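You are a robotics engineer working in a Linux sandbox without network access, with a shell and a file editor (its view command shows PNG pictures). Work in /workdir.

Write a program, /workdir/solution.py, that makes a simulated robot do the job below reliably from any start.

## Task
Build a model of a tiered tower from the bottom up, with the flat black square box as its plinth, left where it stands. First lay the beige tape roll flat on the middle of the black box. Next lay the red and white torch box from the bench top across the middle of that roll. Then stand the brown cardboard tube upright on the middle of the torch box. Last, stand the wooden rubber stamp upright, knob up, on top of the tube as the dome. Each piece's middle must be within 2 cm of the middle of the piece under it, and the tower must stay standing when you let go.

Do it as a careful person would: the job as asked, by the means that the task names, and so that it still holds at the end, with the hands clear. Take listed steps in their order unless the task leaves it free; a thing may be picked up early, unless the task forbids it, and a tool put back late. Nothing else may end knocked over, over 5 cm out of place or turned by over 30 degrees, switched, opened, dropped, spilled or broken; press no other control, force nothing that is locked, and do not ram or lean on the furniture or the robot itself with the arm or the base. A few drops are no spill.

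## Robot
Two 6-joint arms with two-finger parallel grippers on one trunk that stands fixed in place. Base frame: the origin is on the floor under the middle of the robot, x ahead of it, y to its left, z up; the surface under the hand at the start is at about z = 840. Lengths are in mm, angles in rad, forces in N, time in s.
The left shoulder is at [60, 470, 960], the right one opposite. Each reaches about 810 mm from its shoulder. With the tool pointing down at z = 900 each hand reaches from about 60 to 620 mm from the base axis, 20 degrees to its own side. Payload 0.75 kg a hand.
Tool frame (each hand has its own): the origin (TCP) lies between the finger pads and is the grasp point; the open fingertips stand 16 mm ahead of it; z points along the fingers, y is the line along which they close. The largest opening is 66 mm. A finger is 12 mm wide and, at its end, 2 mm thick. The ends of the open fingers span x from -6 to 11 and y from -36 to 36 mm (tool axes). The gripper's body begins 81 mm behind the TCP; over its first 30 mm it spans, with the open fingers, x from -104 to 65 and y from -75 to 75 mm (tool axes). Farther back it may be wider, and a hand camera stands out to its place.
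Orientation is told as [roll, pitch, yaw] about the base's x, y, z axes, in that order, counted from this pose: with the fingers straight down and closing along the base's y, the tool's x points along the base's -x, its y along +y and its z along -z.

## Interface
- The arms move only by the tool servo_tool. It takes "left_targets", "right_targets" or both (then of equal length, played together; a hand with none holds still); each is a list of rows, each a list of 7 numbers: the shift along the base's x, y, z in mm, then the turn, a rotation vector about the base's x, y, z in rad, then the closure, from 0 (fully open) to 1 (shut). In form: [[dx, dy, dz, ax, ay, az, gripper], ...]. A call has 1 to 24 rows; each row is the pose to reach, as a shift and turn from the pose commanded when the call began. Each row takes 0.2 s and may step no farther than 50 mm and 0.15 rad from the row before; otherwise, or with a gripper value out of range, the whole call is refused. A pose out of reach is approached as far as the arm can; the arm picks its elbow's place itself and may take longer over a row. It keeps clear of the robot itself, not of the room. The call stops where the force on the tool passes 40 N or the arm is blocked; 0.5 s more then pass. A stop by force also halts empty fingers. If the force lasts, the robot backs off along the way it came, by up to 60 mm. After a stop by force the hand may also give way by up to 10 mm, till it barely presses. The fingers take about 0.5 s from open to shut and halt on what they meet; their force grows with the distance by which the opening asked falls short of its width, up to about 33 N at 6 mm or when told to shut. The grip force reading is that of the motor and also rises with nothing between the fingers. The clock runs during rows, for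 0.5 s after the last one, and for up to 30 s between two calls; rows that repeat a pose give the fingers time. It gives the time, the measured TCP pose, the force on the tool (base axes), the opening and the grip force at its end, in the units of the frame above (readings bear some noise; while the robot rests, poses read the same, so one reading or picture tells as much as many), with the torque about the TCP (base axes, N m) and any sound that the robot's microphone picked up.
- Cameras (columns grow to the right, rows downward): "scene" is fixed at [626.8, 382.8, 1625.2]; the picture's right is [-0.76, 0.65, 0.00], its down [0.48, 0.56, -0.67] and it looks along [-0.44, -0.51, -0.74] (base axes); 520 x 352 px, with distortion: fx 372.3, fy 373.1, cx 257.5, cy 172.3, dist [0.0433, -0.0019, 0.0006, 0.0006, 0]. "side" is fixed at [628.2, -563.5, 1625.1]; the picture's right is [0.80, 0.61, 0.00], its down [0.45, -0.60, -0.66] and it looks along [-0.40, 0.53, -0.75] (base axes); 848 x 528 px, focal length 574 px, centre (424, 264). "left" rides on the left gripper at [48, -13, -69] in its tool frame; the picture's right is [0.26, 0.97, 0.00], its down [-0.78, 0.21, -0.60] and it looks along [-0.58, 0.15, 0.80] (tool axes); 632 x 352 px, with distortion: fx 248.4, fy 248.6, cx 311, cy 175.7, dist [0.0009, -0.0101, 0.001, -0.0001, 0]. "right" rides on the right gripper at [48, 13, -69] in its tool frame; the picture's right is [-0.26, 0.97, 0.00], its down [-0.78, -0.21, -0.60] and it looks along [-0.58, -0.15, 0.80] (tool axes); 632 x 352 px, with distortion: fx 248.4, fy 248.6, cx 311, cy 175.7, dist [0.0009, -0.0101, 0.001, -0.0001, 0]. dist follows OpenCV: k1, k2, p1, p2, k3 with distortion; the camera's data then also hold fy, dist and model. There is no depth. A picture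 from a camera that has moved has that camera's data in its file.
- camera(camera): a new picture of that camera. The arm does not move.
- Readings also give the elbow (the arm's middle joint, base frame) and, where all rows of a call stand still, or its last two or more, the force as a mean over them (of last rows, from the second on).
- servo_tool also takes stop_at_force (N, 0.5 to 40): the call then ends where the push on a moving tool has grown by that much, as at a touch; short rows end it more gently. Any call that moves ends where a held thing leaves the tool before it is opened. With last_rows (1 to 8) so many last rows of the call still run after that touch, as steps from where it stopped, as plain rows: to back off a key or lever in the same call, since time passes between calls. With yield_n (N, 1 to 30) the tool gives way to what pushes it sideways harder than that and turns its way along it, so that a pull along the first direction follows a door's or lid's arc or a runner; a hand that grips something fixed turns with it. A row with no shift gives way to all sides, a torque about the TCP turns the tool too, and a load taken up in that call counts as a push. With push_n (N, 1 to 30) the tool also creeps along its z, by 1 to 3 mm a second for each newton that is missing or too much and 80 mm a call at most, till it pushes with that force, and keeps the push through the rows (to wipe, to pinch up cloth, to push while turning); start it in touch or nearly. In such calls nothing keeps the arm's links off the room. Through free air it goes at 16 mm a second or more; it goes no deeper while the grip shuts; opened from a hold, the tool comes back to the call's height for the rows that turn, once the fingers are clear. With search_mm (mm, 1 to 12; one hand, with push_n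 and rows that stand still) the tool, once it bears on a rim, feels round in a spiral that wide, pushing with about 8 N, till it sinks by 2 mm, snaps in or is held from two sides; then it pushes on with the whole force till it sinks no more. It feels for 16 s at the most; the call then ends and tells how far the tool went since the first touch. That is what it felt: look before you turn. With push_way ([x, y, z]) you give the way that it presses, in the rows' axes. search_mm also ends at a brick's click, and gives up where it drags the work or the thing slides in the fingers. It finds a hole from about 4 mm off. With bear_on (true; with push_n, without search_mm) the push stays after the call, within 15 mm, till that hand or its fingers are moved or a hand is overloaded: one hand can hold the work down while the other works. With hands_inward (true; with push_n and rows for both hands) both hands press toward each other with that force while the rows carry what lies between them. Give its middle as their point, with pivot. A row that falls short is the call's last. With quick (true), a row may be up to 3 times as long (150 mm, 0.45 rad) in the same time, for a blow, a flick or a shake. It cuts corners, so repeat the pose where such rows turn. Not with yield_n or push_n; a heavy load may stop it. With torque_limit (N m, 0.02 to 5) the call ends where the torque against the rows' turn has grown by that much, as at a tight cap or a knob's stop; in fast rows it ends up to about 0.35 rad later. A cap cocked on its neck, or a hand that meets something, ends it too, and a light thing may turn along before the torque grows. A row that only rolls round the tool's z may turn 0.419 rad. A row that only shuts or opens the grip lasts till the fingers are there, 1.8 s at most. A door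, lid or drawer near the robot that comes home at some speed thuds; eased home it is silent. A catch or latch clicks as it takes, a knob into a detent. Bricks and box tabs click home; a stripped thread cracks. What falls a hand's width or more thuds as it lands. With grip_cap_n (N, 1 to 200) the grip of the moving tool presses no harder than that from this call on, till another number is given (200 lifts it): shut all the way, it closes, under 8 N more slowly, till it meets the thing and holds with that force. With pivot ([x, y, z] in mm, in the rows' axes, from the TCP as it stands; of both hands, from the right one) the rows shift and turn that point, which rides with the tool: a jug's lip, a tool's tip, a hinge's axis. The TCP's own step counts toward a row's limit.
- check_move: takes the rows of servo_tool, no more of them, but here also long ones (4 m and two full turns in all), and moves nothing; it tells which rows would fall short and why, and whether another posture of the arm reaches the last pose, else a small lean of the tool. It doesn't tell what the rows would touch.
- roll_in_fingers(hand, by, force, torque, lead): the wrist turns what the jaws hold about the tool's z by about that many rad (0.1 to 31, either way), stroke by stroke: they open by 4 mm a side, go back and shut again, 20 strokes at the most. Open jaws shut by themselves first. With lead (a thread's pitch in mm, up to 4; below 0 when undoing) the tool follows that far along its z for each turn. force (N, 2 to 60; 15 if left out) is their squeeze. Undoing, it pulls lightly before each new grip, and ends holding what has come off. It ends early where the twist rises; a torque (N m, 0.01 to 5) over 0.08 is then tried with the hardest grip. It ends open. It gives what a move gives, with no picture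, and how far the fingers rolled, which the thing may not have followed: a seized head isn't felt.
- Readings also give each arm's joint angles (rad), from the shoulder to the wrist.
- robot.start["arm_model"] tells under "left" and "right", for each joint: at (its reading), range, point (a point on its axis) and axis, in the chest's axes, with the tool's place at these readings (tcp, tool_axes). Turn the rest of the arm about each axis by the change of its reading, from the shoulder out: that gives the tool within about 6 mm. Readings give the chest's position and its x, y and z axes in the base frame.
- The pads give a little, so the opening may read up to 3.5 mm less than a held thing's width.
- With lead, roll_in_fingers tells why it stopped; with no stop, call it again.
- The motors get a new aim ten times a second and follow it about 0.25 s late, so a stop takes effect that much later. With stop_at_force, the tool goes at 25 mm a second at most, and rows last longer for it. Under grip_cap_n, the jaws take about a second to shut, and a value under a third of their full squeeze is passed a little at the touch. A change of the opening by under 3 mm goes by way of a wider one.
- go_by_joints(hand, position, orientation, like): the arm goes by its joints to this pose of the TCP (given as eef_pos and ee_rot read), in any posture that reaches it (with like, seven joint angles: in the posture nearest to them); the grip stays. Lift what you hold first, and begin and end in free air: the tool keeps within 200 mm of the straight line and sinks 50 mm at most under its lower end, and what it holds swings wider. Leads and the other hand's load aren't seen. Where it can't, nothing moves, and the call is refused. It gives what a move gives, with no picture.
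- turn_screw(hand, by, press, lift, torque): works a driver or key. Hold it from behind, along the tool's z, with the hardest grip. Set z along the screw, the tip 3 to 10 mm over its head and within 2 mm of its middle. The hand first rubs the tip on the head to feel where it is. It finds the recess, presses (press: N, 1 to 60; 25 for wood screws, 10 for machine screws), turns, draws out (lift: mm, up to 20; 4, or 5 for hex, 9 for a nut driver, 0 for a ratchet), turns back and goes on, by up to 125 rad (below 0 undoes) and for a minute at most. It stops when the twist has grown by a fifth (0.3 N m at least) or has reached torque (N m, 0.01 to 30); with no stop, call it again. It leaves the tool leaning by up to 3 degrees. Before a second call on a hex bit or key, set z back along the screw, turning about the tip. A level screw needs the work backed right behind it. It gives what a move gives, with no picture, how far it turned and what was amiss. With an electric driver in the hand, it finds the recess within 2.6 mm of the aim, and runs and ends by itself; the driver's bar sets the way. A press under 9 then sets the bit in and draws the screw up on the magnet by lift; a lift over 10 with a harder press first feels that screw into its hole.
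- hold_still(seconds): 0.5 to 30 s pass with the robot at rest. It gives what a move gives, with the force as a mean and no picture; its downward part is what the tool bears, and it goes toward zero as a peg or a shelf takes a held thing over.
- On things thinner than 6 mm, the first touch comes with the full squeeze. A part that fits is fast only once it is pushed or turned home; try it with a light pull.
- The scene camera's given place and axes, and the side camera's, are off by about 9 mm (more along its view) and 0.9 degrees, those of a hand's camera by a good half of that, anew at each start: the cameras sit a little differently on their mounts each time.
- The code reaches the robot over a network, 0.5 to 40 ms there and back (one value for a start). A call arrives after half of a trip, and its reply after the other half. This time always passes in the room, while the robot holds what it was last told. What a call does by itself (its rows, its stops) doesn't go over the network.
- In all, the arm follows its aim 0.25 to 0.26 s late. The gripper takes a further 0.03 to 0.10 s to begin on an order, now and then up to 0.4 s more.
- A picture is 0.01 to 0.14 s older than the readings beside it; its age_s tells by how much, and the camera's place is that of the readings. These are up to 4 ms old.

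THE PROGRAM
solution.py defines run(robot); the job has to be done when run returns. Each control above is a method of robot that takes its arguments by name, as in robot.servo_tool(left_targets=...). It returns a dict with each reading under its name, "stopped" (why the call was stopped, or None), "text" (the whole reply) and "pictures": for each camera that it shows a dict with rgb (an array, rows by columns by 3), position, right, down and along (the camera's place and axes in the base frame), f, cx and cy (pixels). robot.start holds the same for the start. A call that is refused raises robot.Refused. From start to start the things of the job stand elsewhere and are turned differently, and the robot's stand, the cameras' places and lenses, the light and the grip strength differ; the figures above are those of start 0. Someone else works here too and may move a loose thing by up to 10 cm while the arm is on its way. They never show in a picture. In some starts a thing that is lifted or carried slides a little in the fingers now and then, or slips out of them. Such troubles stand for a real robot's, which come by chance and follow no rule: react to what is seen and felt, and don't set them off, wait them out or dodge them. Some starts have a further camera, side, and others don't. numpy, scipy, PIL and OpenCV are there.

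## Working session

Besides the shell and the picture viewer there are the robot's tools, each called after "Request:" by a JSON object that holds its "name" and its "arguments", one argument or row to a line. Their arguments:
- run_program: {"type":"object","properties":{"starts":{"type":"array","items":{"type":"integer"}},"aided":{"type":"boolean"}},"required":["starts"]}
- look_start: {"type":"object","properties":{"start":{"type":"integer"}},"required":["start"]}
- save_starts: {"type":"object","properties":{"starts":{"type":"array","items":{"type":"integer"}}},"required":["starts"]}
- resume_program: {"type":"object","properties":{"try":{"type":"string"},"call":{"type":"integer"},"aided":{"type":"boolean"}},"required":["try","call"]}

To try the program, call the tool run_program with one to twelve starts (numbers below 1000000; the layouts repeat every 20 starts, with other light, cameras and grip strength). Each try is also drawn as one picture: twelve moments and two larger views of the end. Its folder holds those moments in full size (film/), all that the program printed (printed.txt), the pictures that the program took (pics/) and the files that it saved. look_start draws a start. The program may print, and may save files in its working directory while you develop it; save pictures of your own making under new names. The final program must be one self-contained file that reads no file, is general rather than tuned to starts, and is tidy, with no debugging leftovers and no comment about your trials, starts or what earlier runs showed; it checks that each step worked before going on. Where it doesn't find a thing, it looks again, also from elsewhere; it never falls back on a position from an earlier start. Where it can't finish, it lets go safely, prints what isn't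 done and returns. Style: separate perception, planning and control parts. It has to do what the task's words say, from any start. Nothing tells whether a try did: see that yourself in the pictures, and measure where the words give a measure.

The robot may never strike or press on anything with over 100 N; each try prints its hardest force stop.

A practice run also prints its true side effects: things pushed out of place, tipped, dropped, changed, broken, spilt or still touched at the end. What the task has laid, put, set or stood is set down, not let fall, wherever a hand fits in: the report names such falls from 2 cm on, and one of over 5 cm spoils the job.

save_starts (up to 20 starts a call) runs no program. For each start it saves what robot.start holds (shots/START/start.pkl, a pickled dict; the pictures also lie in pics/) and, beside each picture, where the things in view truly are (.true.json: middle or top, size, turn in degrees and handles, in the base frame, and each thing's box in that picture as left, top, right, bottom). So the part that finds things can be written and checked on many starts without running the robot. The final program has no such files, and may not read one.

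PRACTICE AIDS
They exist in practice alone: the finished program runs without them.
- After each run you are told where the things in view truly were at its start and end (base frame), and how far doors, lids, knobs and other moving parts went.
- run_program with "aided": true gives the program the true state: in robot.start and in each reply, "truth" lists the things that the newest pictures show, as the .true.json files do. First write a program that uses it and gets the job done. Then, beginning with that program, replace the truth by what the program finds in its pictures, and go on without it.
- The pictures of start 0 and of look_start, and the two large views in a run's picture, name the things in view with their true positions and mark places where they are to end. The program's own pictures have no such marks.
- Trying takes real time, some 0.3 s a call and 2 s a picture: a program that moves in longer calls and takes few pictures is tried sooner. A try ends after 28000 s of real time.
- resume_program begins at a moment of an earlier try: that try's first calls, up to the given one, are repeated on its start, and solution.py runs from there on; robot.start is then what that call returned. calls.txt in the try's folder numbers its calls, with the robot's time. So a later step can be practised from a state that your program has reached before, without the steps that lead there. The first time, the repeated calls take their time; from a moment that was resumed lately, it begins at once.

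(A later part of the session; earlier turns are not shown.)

View /workdir/v/m_scene_0.png

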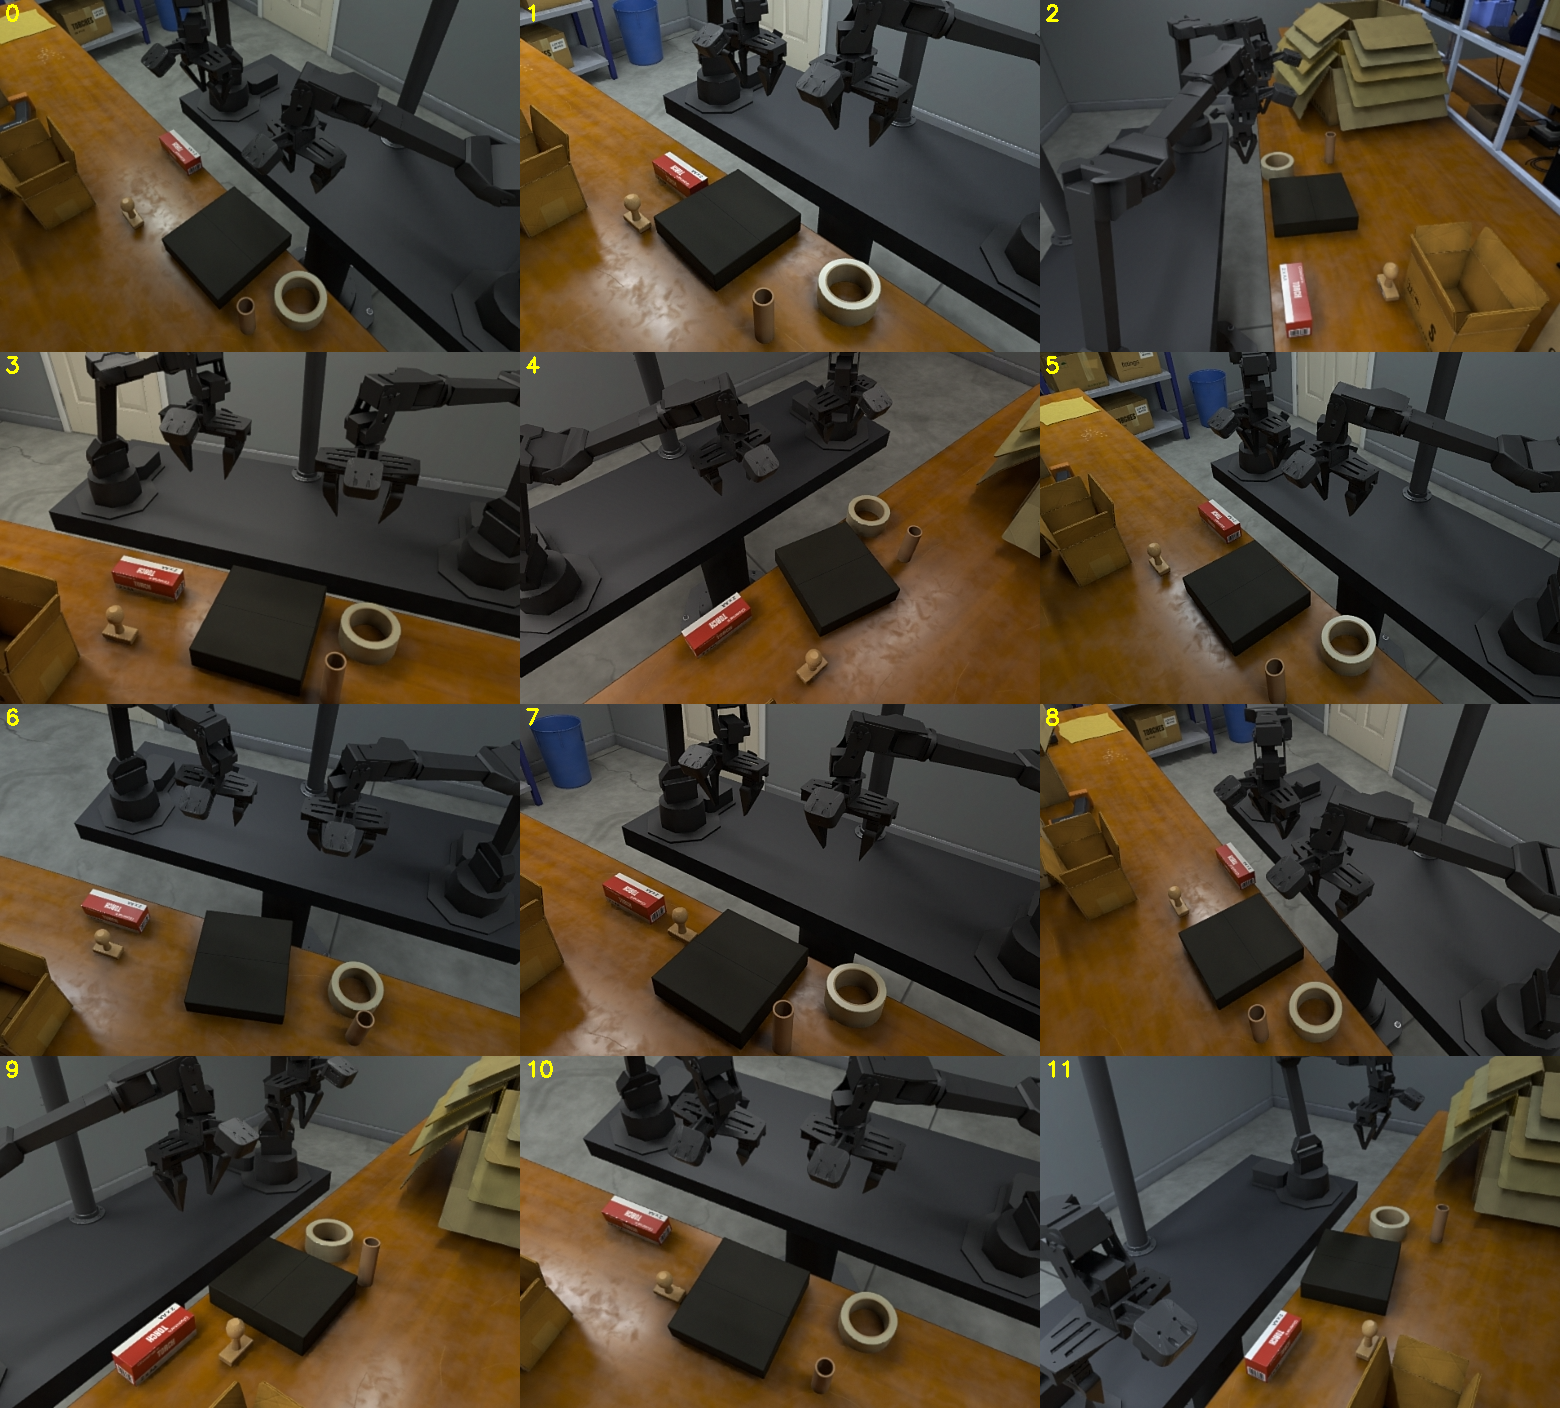

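View /workdir/v/m_left_0.png

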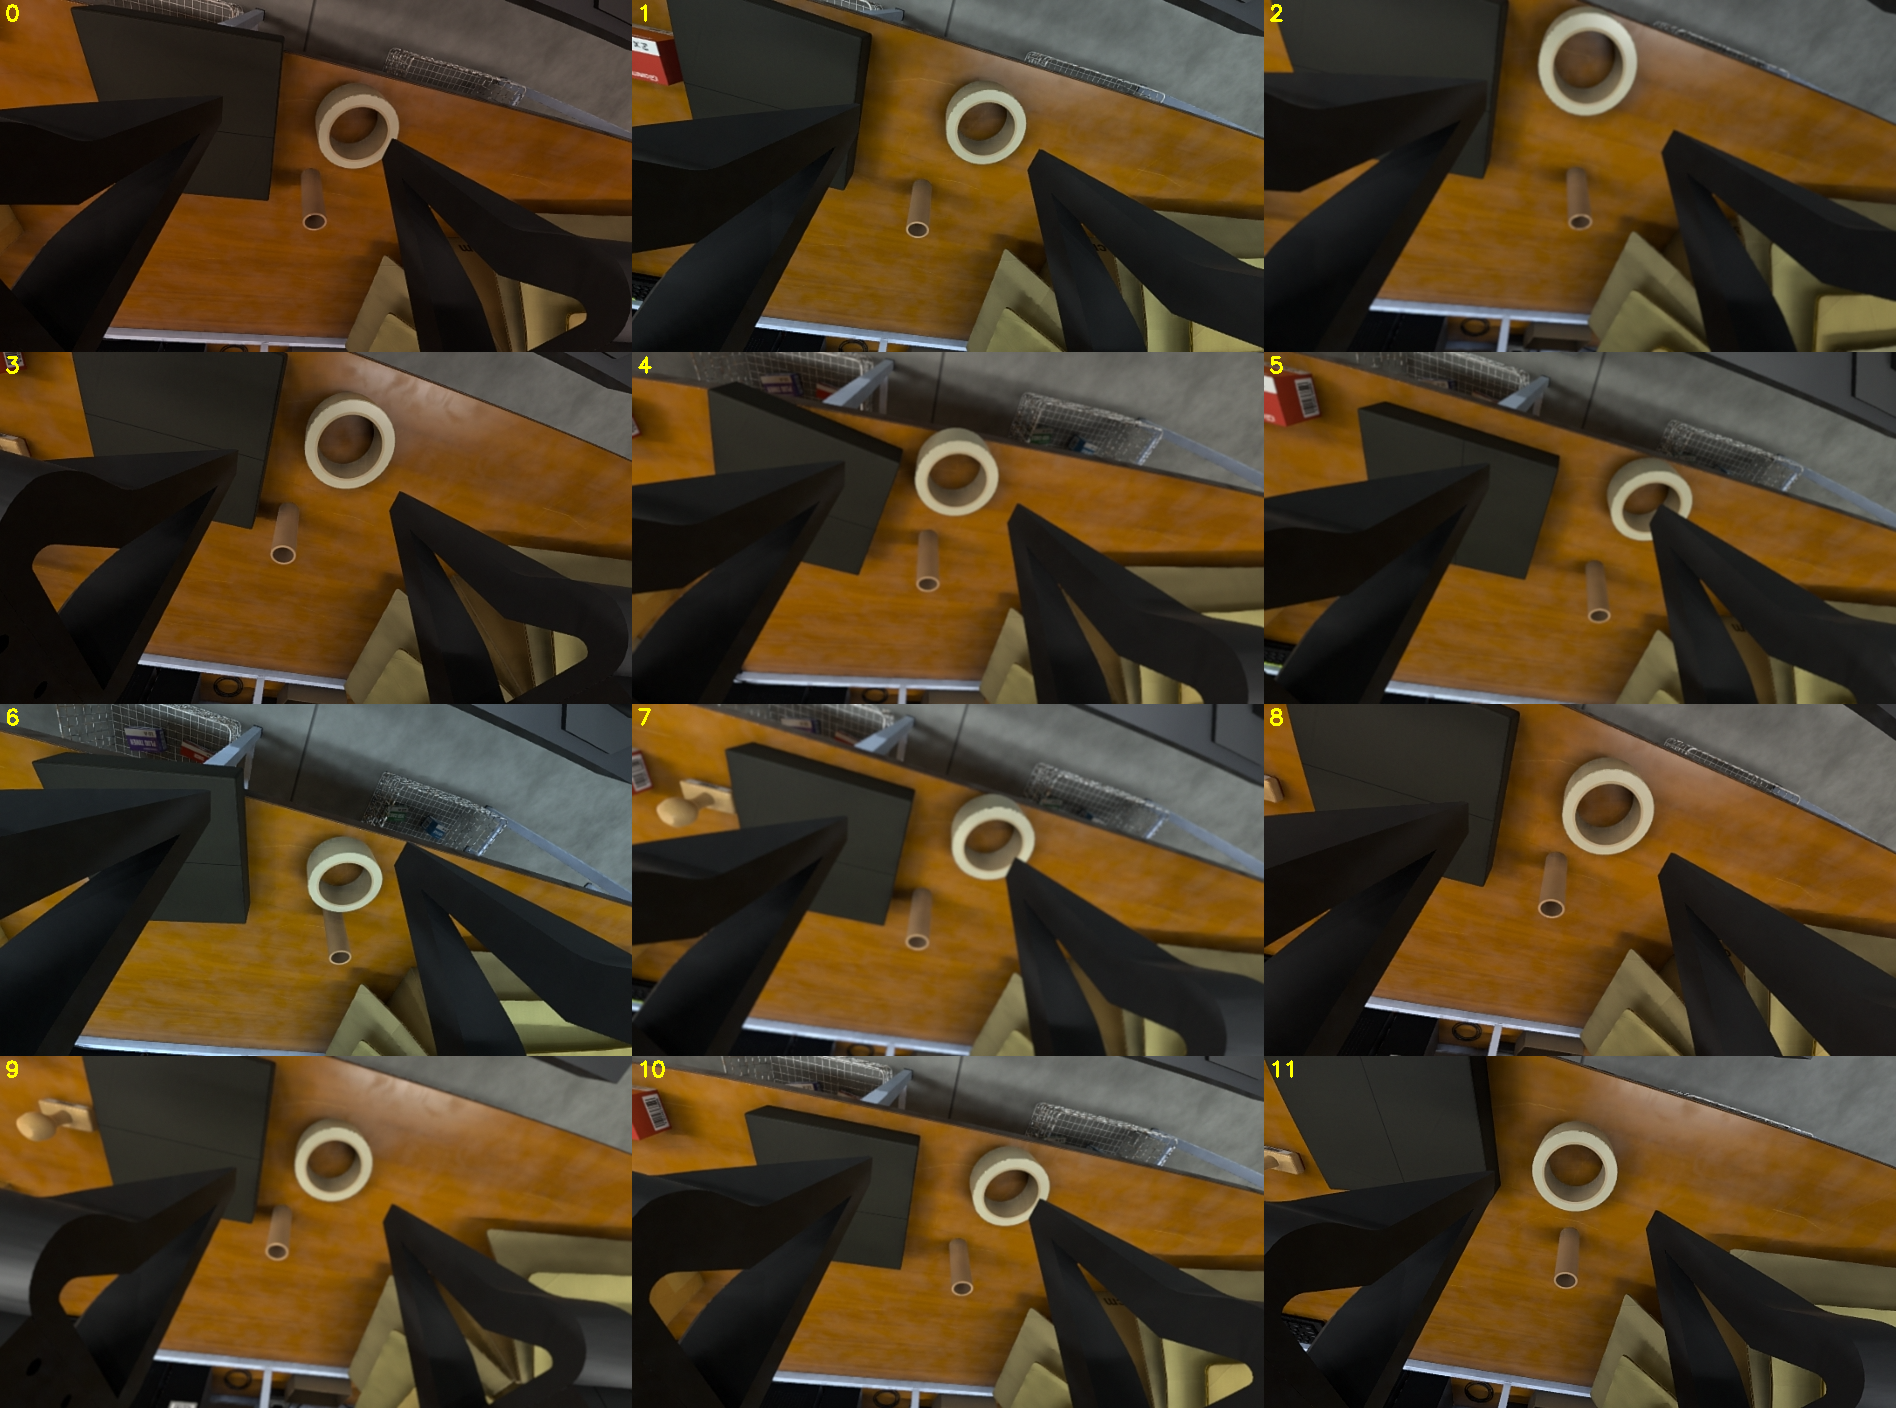

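View /workdir/v/m_right_0.png

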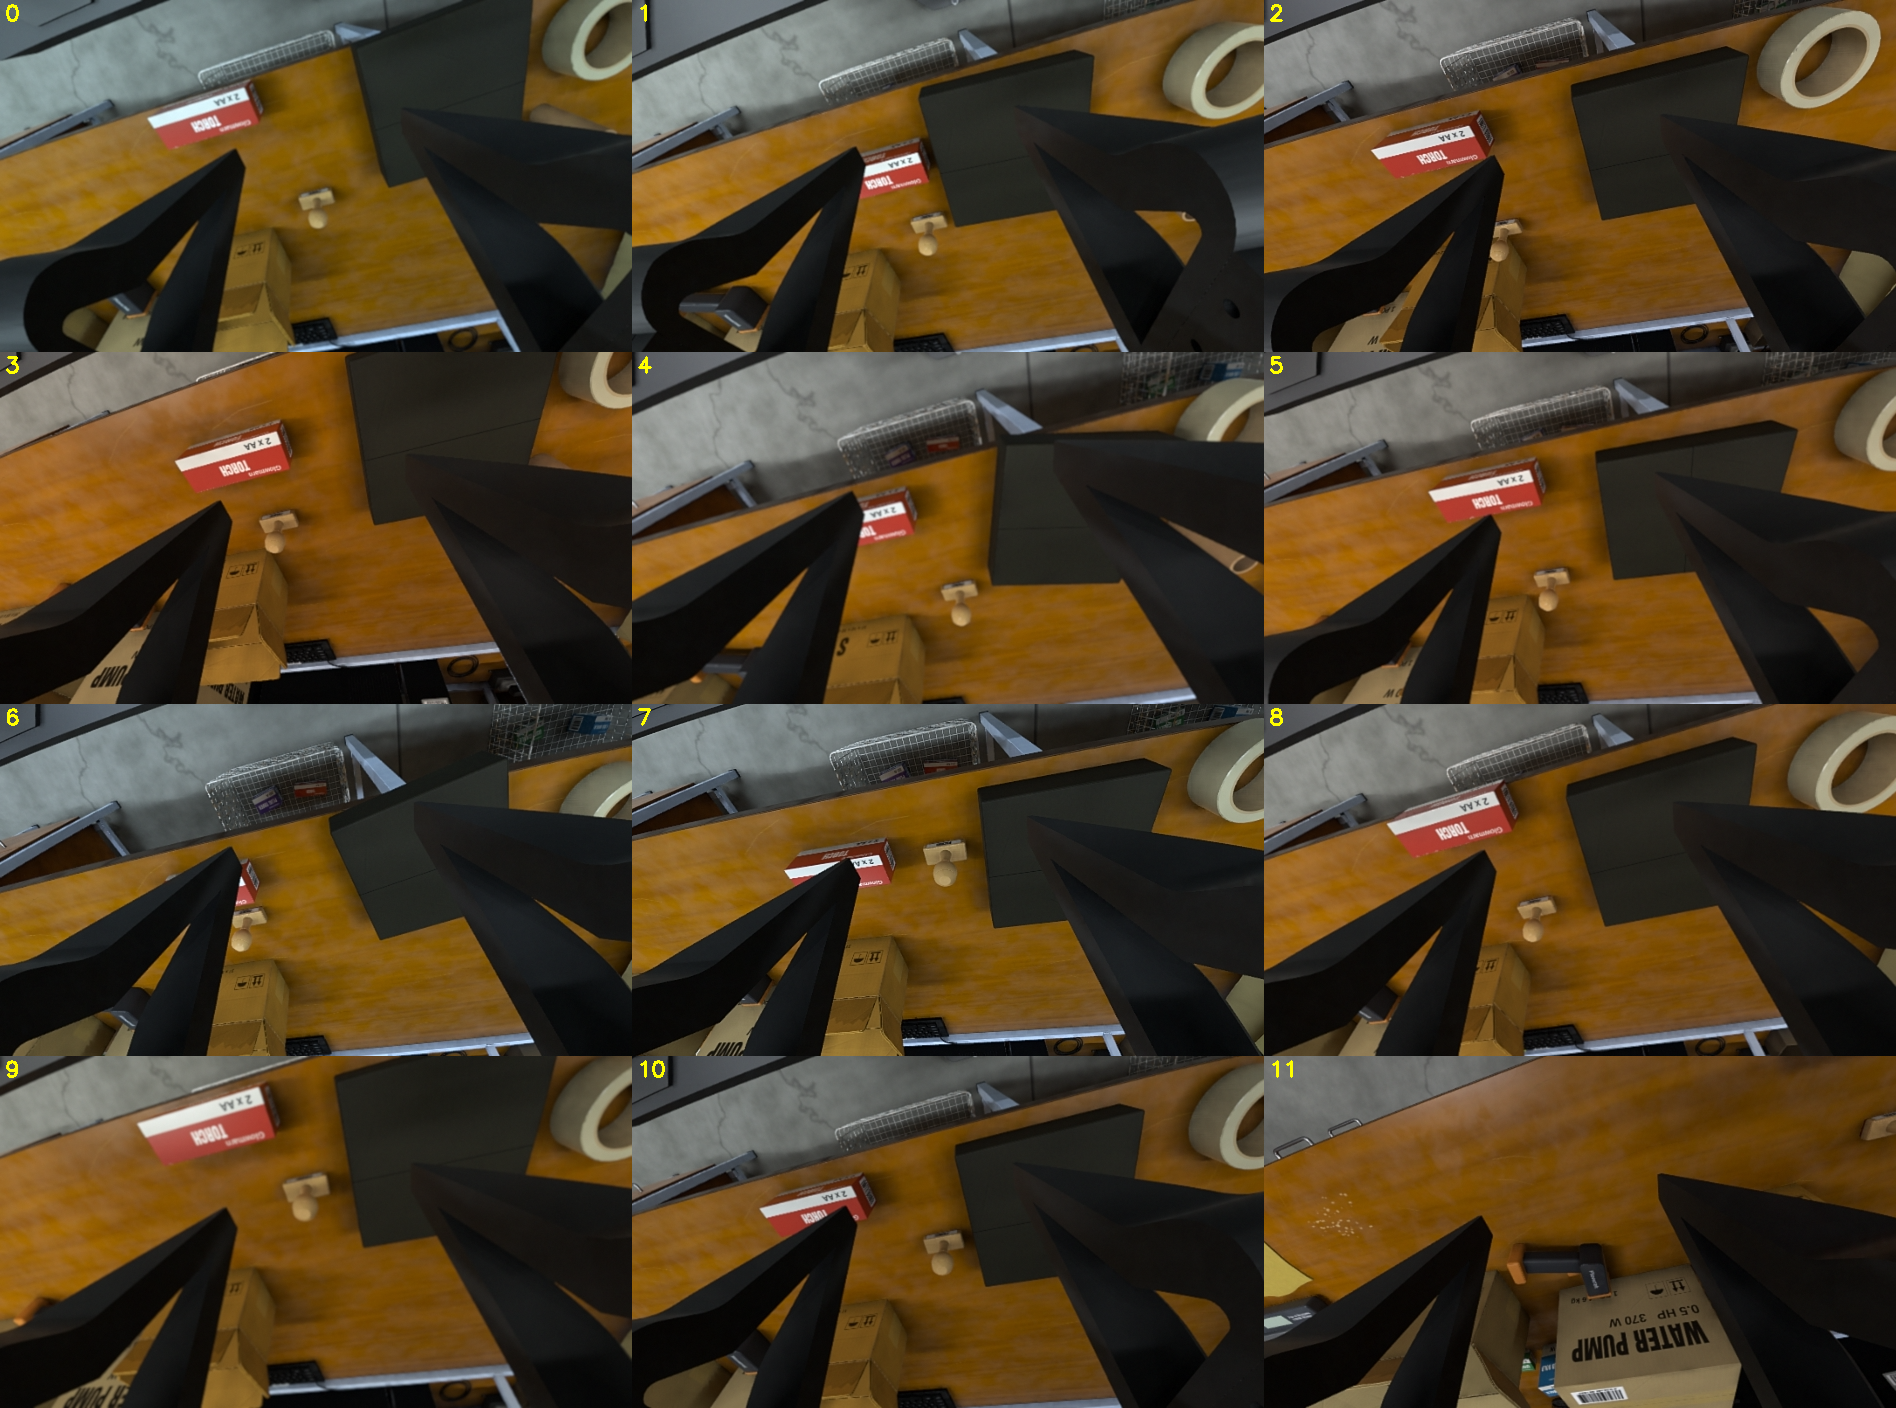

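```bash
cd /workdir; cat > dev_mount.py <<'E'
import pickle,numpy as np
from scipy.spatial.transform import Rotation as Ro
np.set_printoptions(precision=3,suppress=True,linewidth=200)
R0=np.diag([-1.,1,-1])
for s in range(20):
    st=pickle.load(open(f'shots/{s}/start.pkl','rb'))
    for h in('left','right'):
        R=Ro.from_euler('xyz',st[h+'_ee_rot']).as_matrix()@R0
        c=st['pictures'][h]
        print(s,h,R.T@(c['position']-st[h+'_eef_pos']),R.T@c['right'],R.T@c['along'],c['f'],c['cx'],c['cy'],c['dist'], np.array(st['arm_model'][h]['tcp'])+st['chest position']-st[h+'_eef_pos'])
E
python3 dev_mount.py
```

```text
0 left [ 48.722 -11.664 -69.502] [ 0.257  0.966 -0.   ] [-0.576  0.153  0.803] 248.4 311.0 175.7 [ 0.001 -0.01   0.001 -0.     0.   ] [-0.1  0.1 -0.2]
0 right [ 48.05   11.871 -69.97 ] [-0.255  0.967 -0.   ] [-0.577 -0.152  0.802] 248.4 311.0 175.7 [ 0.001 -0.01   0.001 -0.     0.   ] [-0.1  0.1  0. ]
1 left [ 46.7   -12.927 -69.629] [0.258 0.966 0.002] [-0.578  0.152  0.802] 248.4 311.0 175.7 [ 0.001 -0.01   0.001 -0.     0.   ] [-0.1 -0.1  0.2]
1 right [ 47.72   13.459 -69.729] [-0.256  0.967  0.001] [-0.576 -0.154  0.803] 248.4 311.0 175.7 [ 0.001 -0.01   0.001 -0.     0.   ] [0.  0.  0.1]
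2 left [ 48.355 -12.079 -68.575] [0.256 0.967 0.001] [-0.578  0.152  0.802] 248.4 311.0 175.7 [ 0.001 -0.01   0.001 -0.     0.   ] [0.  0.1 0. ]
2 right [ 48.374  12.309 -69.586] [-0.256  0.967  0.001] [-0.577 -0.154  0.802] 248.4 311.0 175.7 [ 0.001 -0.01   0.001 -0.     0.   ] [ 0.  -0.2 -0.1]
3 left [ 48.103 -11.569 -69.577] [ 0.257  0.966 -0.   ] [-0.577  0.154  0.803] 248.4 311.0 175.7 [ 0.001 -0.01   0.001 -0.     0.   ] [-0.3 -0.1  0. ]
3 right [ 48.062  12.628 -69.808] [-0.257  0.966 -0.   ] [-0.576 -0.153  0.803] 248.4 311.0 175.7 [ 0.001 -0.01   0.001 -0.     0.   ] [-0.1 -0.1 -0.1]
4 left [ 49.561 -12.373 -69.469] [ 0.257  0.966 -0.   ] [-0.577  0.154  0.802] 248.4 311.0 175.7 [ 0.001 -0.01   0.001 -0.     0.   ] [-0.3  0.1  0.1]
4 right [ 48.063  11.959 -69.714] [-0.256  0.967 -0.001] [-0.577 -0.152  0.802] 248.4 311.0 175.7 [ 0.001 -0.01   0.001 -0.     0.   ] [-0.3  0.1  0. ]
5 left [ 46.03  -12.032 -69.925] [0.256 0.967 0.   ] [-0.577  0.153  0.803] 248.4 311.0 175.7 [ 0.001 -0.01   0.001 -0.     0.   ] [0.2 0.1 0.1]
5 right [ 47.92   13.329 -69.712] [-0.257  0.967 -0.002] [-0.576 -0.152  0.803] 248.4 311.0 175.7 [ 0.001 -0.01   0.001 -0.     0.   ] [0. 0. 0.]
6 left [ 46.109 -13.411 -69.858] [ 0.257  0.966 -0.001] [-0.577  0.154  0.802] 248.4 311.0 175.7 [ 0.001 -0.01   0.001 -0.     0.   ] [0.1 0.2 0.2]
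6 right [ 47.509  13.873 -69.785] [-0.256  0.967 -0.001] [-0.576 -0.151  0.803] 248.4 311.0 175.7 [ 0.001 -0.01   0.001 -0.     0.   ] [0.  0.4 0. ]
7 left [ 49.123 -12.4   -69.783] [ 0.258  0.966 -0.001] [-0.575  0.155  0.803] 248.4 311.0 175.7 [ 0.001 -0.01   0.001 -0.     0.   ] [0.1 0.  0. ]
7 right [ 48.322  12.102 -69.484] [-0.255  0.967  0.001] [-0.576 -0.152  0.803] 248.4 311.0 175.7 [ 0.001 -0.01   0.001 -0.     0.   ] [-0.2  0.2 -0.2]
8 left [ 47.287 -11.874 -69.58 ] [0.256 0.967 0.001] [-0.577  0.151  0.802] 248.4 311.0 175.7 [ 0.001 -0.01   0.001 -0.     0.   ] [-0.2 -0.1  0.2]
8 right [ 48.277  12.936 -69.906] [-0.255  0.967 -0.001] [-0.578 -0.152  0.802] 248.4 311.0 175.7 [ 0.001 -0.01   0.001 -0.     0.   ] [0.  0.1 0.4]
9 left [ 48.664 -12.208 -69.848] [ 0.257  0.967 -0.002] [-0.577  0.155  0.802] 248.4 311.0 175.7 [ 0.001 -0.01   0.001 -0.     0.   ] [-0.1  0.   0.1]
9 right [ 48.123  12.23  -69.699] [-0.256  0.967 -0.001] [-0.576 -0.152  0.803] 248.4 311.0 175.7 [ 0.001 -0.01   0.001 -0.     0.   ] [0.1 0.2 0.1]
10 left [ 46.773 -12.714 -69.432] [0.256 0.967 0.001] [-0.578  0.152  0.802] 248.4 311.0 175.7 [ 0.001 -0.01   0.001 -0.     0.   ] [-0.2  0.2  0. ]
10 right [ 47.96   13.3   -69.602] [-0.257  0.966  0.001] [-0.578 -0.154  0.801] 248.4 311.0 175.7 [ 0.001 -0.01   0.001 -0.     0.   ] [-0.4  0.   0. ]
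11 left [ 47.626 -11.316 -69.709] [ 0.257  0.966 -0.   ] [-0.575  0.153  0.803] 248.4 311.0 175.7 [ 0.001 -0.01   0.001 -0.     0.   ] [ 0.1 -0.1 -0.2]
11 right [ 48.323  12.896 -69.659] [-0.257  0.966 -0.   ] [-0.576 -0.153  0.803] 248.4 311.0 175.7 [ 0.001 -0.01   0.001 -0.     0.   ] [ 0.1  0.2 -0.3]
12 left [ 48.747 -13.636 -69.511] [ 0.255  0.967 -0.002] [-0.577  0.154  0.802] 248.4 311.0 175.7 [ 0.001 -0.01   0.001 -0.     0.   ] [-0.1  0.   0.2]
12 right [ 47.561  12.2   -69.494] [-0.257  0.966 -0.001] [-0.576 -0.152  0.803] 248.4 311.0 175.7 [ 0.001 -0.01   0.001 -0.     0.   ] [-0.2 -0.   0.3]
13 left [ 48.773 -13.813 -69.731] [ 0.255  0.967 -0.001] [-0.577  0.153  0.802] 248.4 311.0 175.7 [ 0.001 -0.01   0.001 -0.     0.   ] [-0.2 -0.1 -0.1]
13 right [ 47.119  12.212 -69.706] [-0.256  0.967 -0.001] [-0.578 -0.152  0.802] 248.4 311.0 175.7 [ 0.001 -0.01   0.001 -0.     0.   ] [-0.  -0.1 -0.1]
14 left [ 49.247 -13.275 -69.477] [0.254 0.967 0.   ] [-0.576  0.151  0.803] 248.4 311.0 175.7 [ 0.001 -0.01   0.001 -0.     0.   ] [-0.1  0.2  0. ]
14 right [ 45.548  11.781 -67.529] [-0.258  0.966  0.002] [-0.575 -0.155  0.803] 248.4 311.0 175.7 [ 0.001 -0.01   0.001 -0.     0.   ] [-0.1  0.4  0.2]
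15 left [ 46.387 -12.205 -69.603] [ 0.255  0.967 -0.001] [-0.576  0.153  0.803] 248.4 311.0 175.7 [ 0.001 -0.01   0.001 -0.     0.   ] [ 0.1  0.  -0.1]
15 right [ 48.048  13.635 -69.615] [-0.257  0.966 -0.   ] [-0.576 -0.153  0.803] 248.4 311.0 175.7 [ 0.001 -0.01   0.001 -0.     0.   ] [ 0.   0.2 -0.2]
16 left [ 48.948 -12.074 -69.568] [0.256 0.967 0.   ] [-0.576  0.152  0.803] 248.4 311.0 175.7 [ 0.001 -0.01   0.001 -0.     0.   ] [ 0.1 -0.1  0. ]
16 right [ 47.824  11.928 -69.797] [-0.256  0.967 -0.   ] [-0.575 -0.152  0.804] 248.4 311.0 175.7 [ 0.001 -0.01   0.001 -0.     0.   ] [ 0.1 -0.1  0. ]
17 left [ 47.066 -11.294 -69.989] [0.255 0.967 0.   ] [-0.576  0.152  0.803] 248.4 311.0 175.7 [ 0.001 -0.01   0.001 -0.     0.   ] [0.3 0.1 0. ]
17 right [ 48.39   12.832 -69.908] [-0.256  0.967 -0.   ] [-0.576 -0.152  0.803] 248.4 311.0 175.7 [ 0.001 -0.01   0.001 -0.     0.   ] [0.3 0.1 0.1]
18 left [ 46.688 -13.104 -69.709] [ 0.255  0.967 -0.   ] [-0.577  0.152  0.802] 248.4 311.0 175.7 [ 0.001 -0.01   0.001 -0.     0.   ] [-0.1  0.1  0. ]
18 right [ 47.419  13.33  -69.515] [-0.258  0.966 -0.   ] [-0.576 -0.154  0.803] 248.4 311.0 175.7 [ 0.001 -0.01   0.001 -0.     0.   ] [ 0.1 -0.   0. ]
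19 left [ 48.922 -12.073 -69.368] [ 0.256  0.967 -0.001] [-0.578  0.154  0.801] 248.4 311.0 175.7 [ 0.001 -0.01   0.001 -0.     0.   ] [-0.2 -0.3  0. ]
19 right [ 47.849  12.063 -69.811] [-0.257  0.966 -0.002] [-0.577 -0.152  0.803] 248.4 311.0 175.7 [ 0.001 -0.01   0.001 -0.     0.   ] [ 0.  -0.1  0.3]
```

```bash
cd /workdir; cat > dev_base.py <<'E'
import numpy as np, pickle, time
from scipy.spatial.transform import Rotation as Ro
np.set_printoptions(precision=3,suppress=True,linewidth=200)
R0=np.diag([-1.,1,-1])
SH={'left':np.array([60,470.,960]),'right':np.array([60,-470.,960])}
def rv(v): return Ro.from_rotvec(v).as_matrix()
def lg(R): return Ro.from_matrix(R).as_rotvec()
def ori(az,tilt): return rv([0,0,az])@rv([0,-tilt,0])@R0
def azim(h,p): return np.arctan2(p[1]-SH[h][1],p[0]-SH[h][0])
class Rig:
    def __init__(s,robot):
        s.r=robot; s.last=robot.start; s.log=[('start',robot.start)]; s.g={'left':0.,'right':0.}
    def pose(s,h): return np.array(s.last[h+'_eef_pos']),Ro.from_euler('xyz',s.last[h+'_ee_rot']).as_matrix()@R0
    def call(s,name,tag='',**k):
        t=time.time()
        r=getattr(s.r,name)(**k)
        if 'left_eef_pos' in r: s.last=r
        s.log.append((name+':'+tag,dict(r,args=k)))
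        return r
    def shift(s,h,d,w=(0,0,0),step=35,hold=0,**k):
        d=np.array(d,float);w=np.array(w,float)
        n=int(max(1,np.ceil(np.linalg.norm(d)/step),np.ceil(np.linalg.norm(w)/.12)))
        while n>0:
            m=min(n,22)
            rows=[[*map(float,d*(i+1)/n),*map(float,w*(i+1)/n),s.g[h]] for i in range(m)]
            rows+=[rows[-1]]*hold
            r=s.call('servo_tool',**{h+'_targets':rows},**k)
            d=d*(n-m)/n;w=w*(n-m)/n;n-=m
            if r['stopped']: print('STOP',r['stopped']);break
        return r
    def move(s,h,p,R,it=1,**k):
        for i in range(it):
            p0,Rm=s.pose(h)
            r=s.shift(h,p-p0,lg(R@Rm.T),**k)
            p0,Rm=s.pose(h)
            print(h,'t',s.last['t'],'err',p0-p,np.degrees(lg(Rm@R.T)),'F',s.last[h+'_contact_force'],'q',s.last[h+'_joint angles'])
        return r
    def grip(s,h,g,n=3,**k):
        s.g[h]=g
        r=s.call('servo_tool',**{h+'_targets':[[0,0,0,0,0,0,g]]*n},**k)
        print('grip',h,r[h+'_opening'],r[h+'_grasp_force']); return r
    def pic(s,c,tag=''): return s.call('camera',tag,camera=c)
    def save(s,n='log.pkl'): pickle.dump(s.log,open(n,'wb'))
E
cat dev_base.py > solution.py; cat >> solution.py <<'E'
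def run(robot):
    g=Rig(robot)
    print(robot.start.keys()); print([a for a in dir(robot) if a[0]!='_'])
    T={t['name']:t for t in robot.start['truth']['things']} if isinstance(robot.start['truth'],dict) else {t['name']:t for t in robot.start['truth']}
    print(T.keys())
    t=time.time()
    r=g.move('right',np.array([250,-400,1150.]),ori(.3,0),it=1)
    print(time.time()-t,r.keys(),r['pictures'].keys(),r['text'])
    t=time.time(); r=g.pic('right'); print(time.time()-t,r.keys(),r['pictures'].keys(),r['text'])
    p=np.array([380,120,1050.])
    g.move('left',p,ori(azim('left',p),.5),it=4)
    r=g.pic('left')
    r=robot.check_move(left_targets=[[300,-300,0,0,0,0,0]]); print(r)
    g.save()
E
```

```text
(no output)
```

Request:
{"name": "run_program", "arguments": {
  "starts": [0],
  "aided": true
}}

```text
start 0: the program ran to its end; ended at 7 s after 8 calls; force stops 0; side effects: none; picture: runs/002_start0/film.png
truly, at the start (base frame, mm): beige tape roll middle [367.0, 180.0, 864.0], turned -3.0 degrees; flat dark box middle [399.0, -25.0, 865.0], turned 94.0 degrees; torch box middle [326.0, -346.0, 865.0], turned -90.0 degrees; empty label core middle [477.0, 145.0, 892.0], turned -112.0 degrees; rubber stamp middle [531.0, -242.0, 879.0], turned -90.0 degrees; small carton front flap middle [577.0, -435.0, 995.0], turned to 104.0 degrees (shut 0.0, open 110.0); small carton left flap middle [645.0, -343.0, 990.0], turned to 108.0 degrees (shut 0.0, open 110.0)
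truly, at the end (base frame, mm): beige tape roll middle [367.0, 180.0, 864.0], turned -3.0 degrees; flat dark box middle [399.0, -25.0, 865.0], turned 94.0 degrees; torch box middle [326.0, -346.0, 865.0], turned -90.0 degrees; empty label core middle [477.0, 145.0, 892.0], turned -112.0 degrees; rubber stamp middle [531.0, -242.0, 879.0], turned -90.0 degrees; small carton front flap middle [577.0, -435.0, 995.0], turned to 104.0 degrees (shut 0.0, open 110.0); small carton left flap middle [645.0, -343.0, 990.0], turned to 108.0 degrees (shut 0.0, open 110.0); small carton right flap middle [645.0, -522.0, 991.0], turned to 98.0 degrees (shut 0.0, open 110.0)
truly, parts that move: small carton front flap turns from 0 (shut) to 110 (open) degrees: 104 at the start, 104 to 104 on the way, 104 at the end; small carton left flap turns from 0 (shut) to 110 (open) degrees: 108 at the start, 108 to 108 on the way, 108 at the end; small carton right flap turns from 0 (shut) to 110 (open) degrees: 98 at the start, 98 to 98 on the way, 98 at the end
chest position: [-0.2, -0.1, 959.9]
chest axes: [[1.0, 0.0, 0.0], [0.0, 1.0, 0.0], [0.0, 0.0, 1.0]]
1.394385576248169 dict_keys(['stopped', 'text', 'taken', 'truth', 'pictures']) dict_keys(['right']) taken
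left t 4.3 err [ 1.   0.  -8.9] [ 0.873  1.762 -0.308] F [12.5, -13.1, 4.5] q [0.82, 0.093, 0.0, 1.59, 0.021, 0.991, -0.019]
left t 5.0 err [ 1.1  0.8 -0.1] [-0.068  0.415 -0.412] F [12.8, -13.3, 5.6] q [0.822, 0.072, 0.0, 1.595, 0.014, 0.979, -0.019]
left t 5.8 err [ 0.5 -0.6 -0.4] [-0.186 -0.306  0.121] F [13.9, -12.3, 5.0] q [0.831, 0.068, 0.0, 1.606, -0.003, 0.963, 0.003]
left t 6.5 err [-0.2  0.  -0.3] [-0.186 -0.306  0.121] F [9.2, -10.0, -0.1] q [0.833, 0.066, 0.0, 1.609, -0.003, 0.962, 0.003]
{'stopped': None, 'text': 'left hand would fall short: row 1 (row 1: the arm is stretched; short by 254.0 mm and 0.0 rad; no clear posture reaches the last pose from here)', 'left hand would fall short': 'row 1 (row 1: the arm is stretched; short by 254.0 mm and 0.0 rad; no clear posture reaches the last pose from here)', 'truth': [{'name': 'beige tape roll', 'centre': [367.0, 180.0, 864.0], 'size': [106.0, 103.0, 48.0], 'yaw': -3.0, 'tilt': 0, 'foot_top_z': [840.0, 888.0]}, {'name': 'flat dark box', 'centre': [399.0, -25.0, 865.0], 'size': [200.0, 220.0, 50.0], 'yaw': 94.0, 'tilt': 0, 'foot_top_z': [840.0, 890.0]}, {'name': 'torch box', 'centre': [326.0, -346.0, 865.0], 'size': [140.0, 50.0, 50.0], 'yaw': -90.0, 'tilt': 0, 'foot_top_z': [840.0, 890.0]}, {'name': 'empty label core', 'centre': [477.0, 145.0, 892.0], 'size': [33.0, 33.0, 104.0], 'yaw': -112.0, 'tilt': 0, 'foot_top_z': [840.0, 944.0]}, {'name': 'rubber stamp', 'centre': [531.0, -242.0, 879.0], 'size': [62.0, 32.0, 78.0], 'yaw': -90.0, 'tilt': 0, 'foot_top_z': [840.0, 918.0], 'handles': [[531.0, -242.0, 901.0]]}, {'name': 'small carton front flap', 'centre': [577.0, -435.0, 995.0], 'handles': [[572.0, -435.0, 1013.0]], 'moves': 'turns', 'axis': [0.0, -1.0, 0.0], 'pivot': [582.0, -435.0, 965.0], 'now': 104.0, 'shut_open':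 [0.0, 110.0]}, {'name': 'small carton left flap', 'centre': [645.0, -343.0, 990.0], 'handles': [[645.0, -338.0, 1008.0]], 'moves': 'turns', 'axis': [-1.0, 0.0, 0.0], 'pivot': [645.0, -350.0, 961.0], 'now': 108.0, 'shut_open': [0.0, 110.0]}, {'name': 'small carton right flap', 'centre': [645.0, -522.0, 991.0], 'handles': [[645.0, -525.0, 1009.0]], 'moves': 'turns', 'axis': [1.0, 0.0, 0.0], 'pivot': [645.0, -520.0, 961.0], 'now': 98.0, 'shut_open': [0.0, 110.0]}], 'pictures': {}}
```

```bash
cd /workdir; ls -R runs/002_start0 | head -50; cut -c1-900 runs/002_start0/printed.txt | head -40; cat runs/002_start0/calls.txt
```

```text
runs/002_start0:
calls.txt
film
film.png
log.pkl
pics
printed.txt
solution.py

runs/002_start0/film:
00_0s.png
01_0s.png
02_0s.png
03_5s.png
04_5s.png
05_5s.png
06_5s.png
07_5s.png
08_5s.png
09_7s.png
10_7s.png
11_7s.png

runs/002_start0/pics:
000_left.json
000_left.png
000_right.json
000_right.png
000_scene.json
000_scene.png
000_side.json
000_side.png
002_right.json
002_right.png
008_left.json
008_left.png
dict_keys(['stopped', 'text', 't', 'left_eef_pos', 'left_ee_rot', 'left_contact_force', 'left_wrist_torque', 'left_opening', 'left_grasp_force', 'left_joint angles', 'left_elbow', 'right_eef_pos', 'right_ee_rot', 'right_contact_force', 'right_wrist_torque', 'right_opening', 'right_grasp_force', 'right_joint angles', 'right_elbow', 'chest position', 'chest axes', 'truth', 'pictures', 'arm_model'])
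['Refused', 'start']
dict_keys(['beige tape roll', 'flat dark box', 'torch box', 'empty label core', 'rubber stamp', 'small carton front flap', 'small carton left flap'])
right t 2.0 err [3.2 1.4 2.7] [ 0.463  0.442 -0.173] F [10.3, 3.8, 9.3] q [0.344, -0.452, 0.0, 1.695, 0.01, 1.904, 0.051]
1.7821011543273926 dict_keys(['stopped', 'text', 't', 'left_eef_pos', 'left_ee_rot', 'left_contact_force', 'left_wrist_torque', 'left_opening', 'left_grasp_force', 'left_joint angles', 'left_elbow', 'right_eef_pos', 'right_ee_rot', 'right_contact_force', 'right_wrist_torque', 'right_opening', 'right_grasp_force', 'right_joint angles', 'right_elbow', "right joints allow a turn about the tool's z of", 'chest position', 'chest axes', 'truth', 'pictures']) dict_keys([]) t: 2.0
left_eef_pos: [280.1, 75.7, 1102.8]
left_ee_rot: [0.012, 0.005, -0.002]
left_contact_force: [0.2, 0.2, -0.1]
left_wrist_torque: [-0.13, -0.18, 0.04]
left_opening: 65.9
left_grasp_force: 0.1
left_joint angles: [1.061, 0.38, 0.0, 0.899, 0.0, 1.876, 1.059]
left_elbow: [142.5, 323.4, 1211.4]
right_eef_pos: [253.2, -398.6, 1152.7]
right_ee_rot: [0.01, 0.005, 0.297]
right_contact_force: [10.3, 3.8, 9.3]
right_wrist_torque: [0.04, -0.37, -0.04]
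right_opening: 66.0
right_grasp_force: 0.0
right_joint angles: [0.344, -0.452, 0.0, 1.695, 0.01, 1.904, 0.051]
right_elbow: [-13.8, -493.2, 1255.1]
right joints allow a turn about the tool's z of: [2.967, -2.967]
chest position: [-0.2, -0.1, 959.9]
chest axes: [[1.0, 0.0, 0.0], [0.0, 1.0, 0.0], [0.0, 0.0, 1.0]]
1.394385576248169 dict_keys(['stopped', 'text', 'taken', 'truth', 'pictures']) dict_keys(['right']) taken
left t 4.3 err [ 1.   0.  -8.9] [ 0.873  1.762 -0.308] F [12.5, -13.1, 4.5] q [0.82, 0.093, 0.0, 1.59, 0.021, 0.991, -0.019]
left t 5.0 err [ 1.1  0.8 -0.1] [-0.068  0.415 -0.412] F [12.8, -13.3, 5.6] q [0.822, 0.072, 0.0, 1.595, 0.014, 0.979, -0.019]
left t 5.8 err [ 0.5 -0.6 -0.4] [-0.186 -0.306  0.121] F [13.9, -12.3, 5.0] q [0.831, 0.068, 0.0, 1.606, -0.003, 0.963, 0.003]
left t 6.5 err [-0.2  0.  -0.3] [-0.186 -0.306  0.121] F [9.2, -10.0, -0.1] q [0.833, 0.066, 0.0, 1.609, -0.003, 0.962, 0.003]
{'stopped': None, 'text': 'left hand would fall short: row 1 (row 1: the arm is stretched; short by 254.0 mm and 0.0 rad; no clear posture reaches the last pose from here)', 'left hand would fall short': 'row 1 (row 1: the arm is stretched; short by 254.0 mm and 0.0 rad; no clear posture reaches the last pose from here)', 'truth': [{'name': 'beige tape roll', 'centre': [367.0, 180.0, 864.0], 'size': [106.0, 103.0, 48.0], 'yaw': -3.0, 'tilt': 0, 'foot_top_z': [840.0, 888.0]}, {'name': 'flat dark box', 'centre': [399.0, -25.0, 865.0], 'size': [200.0, 220.0, 50.0], 'yaw': 94.0, 'tilt': 0, 'foot_top_z': [840.0, 890.0]}, {'name': 'torch box', 'centre': [326.0, -346.0, 865.0], 'size': [140.0, 50.0, 50.0], 'yaw': -90.0, 'tilt': 0, 'foot_top_z': [840.0, 890.0]}, {'name': 'empty label core', 'centre': [477.0, 145.0, 892.0], 'size': [33.0, 33.0, 104.0], 'yaw': -112.0, 'tilt':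 0, 'foot_top_z': [840
1 2.0 s servo_tool
2 2.0 s camera
3 4.3 s servo_tool
4 5.0 s servo_tool
5 5.8 s servo_tool
6 6.5 s servo_tool
7 6.5 s camera
8 6.5 s check_move
```

```bash
cd /workdir; sed -i "s/            print(h,'t',s.last/            if s.verbose: print(h,'t',s.last/; s/^class Rig:/class Rig:\n    verbose=False/" dev_base.py; cat dev_base.py > solution.py; cat >> solution.py <<'E'
def run(robot):
    g=Rig(robot)
    T={t['name']:np.array(t['centre']) for t in robot.start['truth']}
    box,tape,torch,tube,stamp=[T[n] for n in('flat dark box','beige tape roll','torch box','empty label core','rubber stamp')]
    def go(h,p,tilt,daz=0,tag=''):
        p=np.array(p,float)
        g.move(h,p,ori(azim(h,p)+daz,tilt),it=2); g.pic(h,tag)
    def back(h,p,d,z):
        a=azim(h,p); return [p[0]-d*np.cos(a),p[1]-d*np.sin(a),z]
    g.move('right',np.array([260,-400,1150.]),ori(.3,0))
    go('left',back('left',box,190,1130),0)
    go('left',back('left',box,190,1130),0,-.5)
    go('left',back('left',box,190,1130),0,.5)
    go('left',back('left',box,230,1050),.3)
    go('left',back('left',box,60,1100),.3)
    go('left',back('left',box,0,1050),.6)
    go('left',back('left',box,0,960),.5)
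    go('left',back('left',tube,70,1020),.5)
    go('left',back('left',tube,30,980),.8)
    go('left',back('left',tape,0,1000),.3)
    go('left',back('left',tape,0,930),.5)
    g.pic('scene')
    g.move('left',np.array([260,300,1100.]),ori(-.6,0))
    g.move('left',np.array([260,400,1150.]),ori(-.3,0))
    go('right',back('right',box,190,1130),0)
    go('right',back('right',box,190,1130),0,-.5)
    go('right',back('right',box,190,1130),0,.5)
    go('right',back('right',box,230,1050),.3)
    go('right',back('right',box,60,1100),.3)
    go('right',back('right',box,0,1050),.6)
    go('right',back('right',box,0,960),.5)
    go('right',back('right',stamp,90,1000),.5)
    go('right',back('right',stamp,40,950),.6)
    go('right',back('right',stamp,30,935),.9)
    for c in (0,.5,1):
        g.grip('right',c); g.pic('right')
    g.grip('right',0)
    g.pic('scene')
    if 'side' in robot.start['pictures']: g.pic('side')
    go('right',back('right',stamp,60,1020),.5)
    go('right',back('right',torch,60,1000),.2)
    go('right',torch+[0,-20,90],.5,np.pi/2-azim('right',torch))
    g.save()
E
```

```text
(no output)
```

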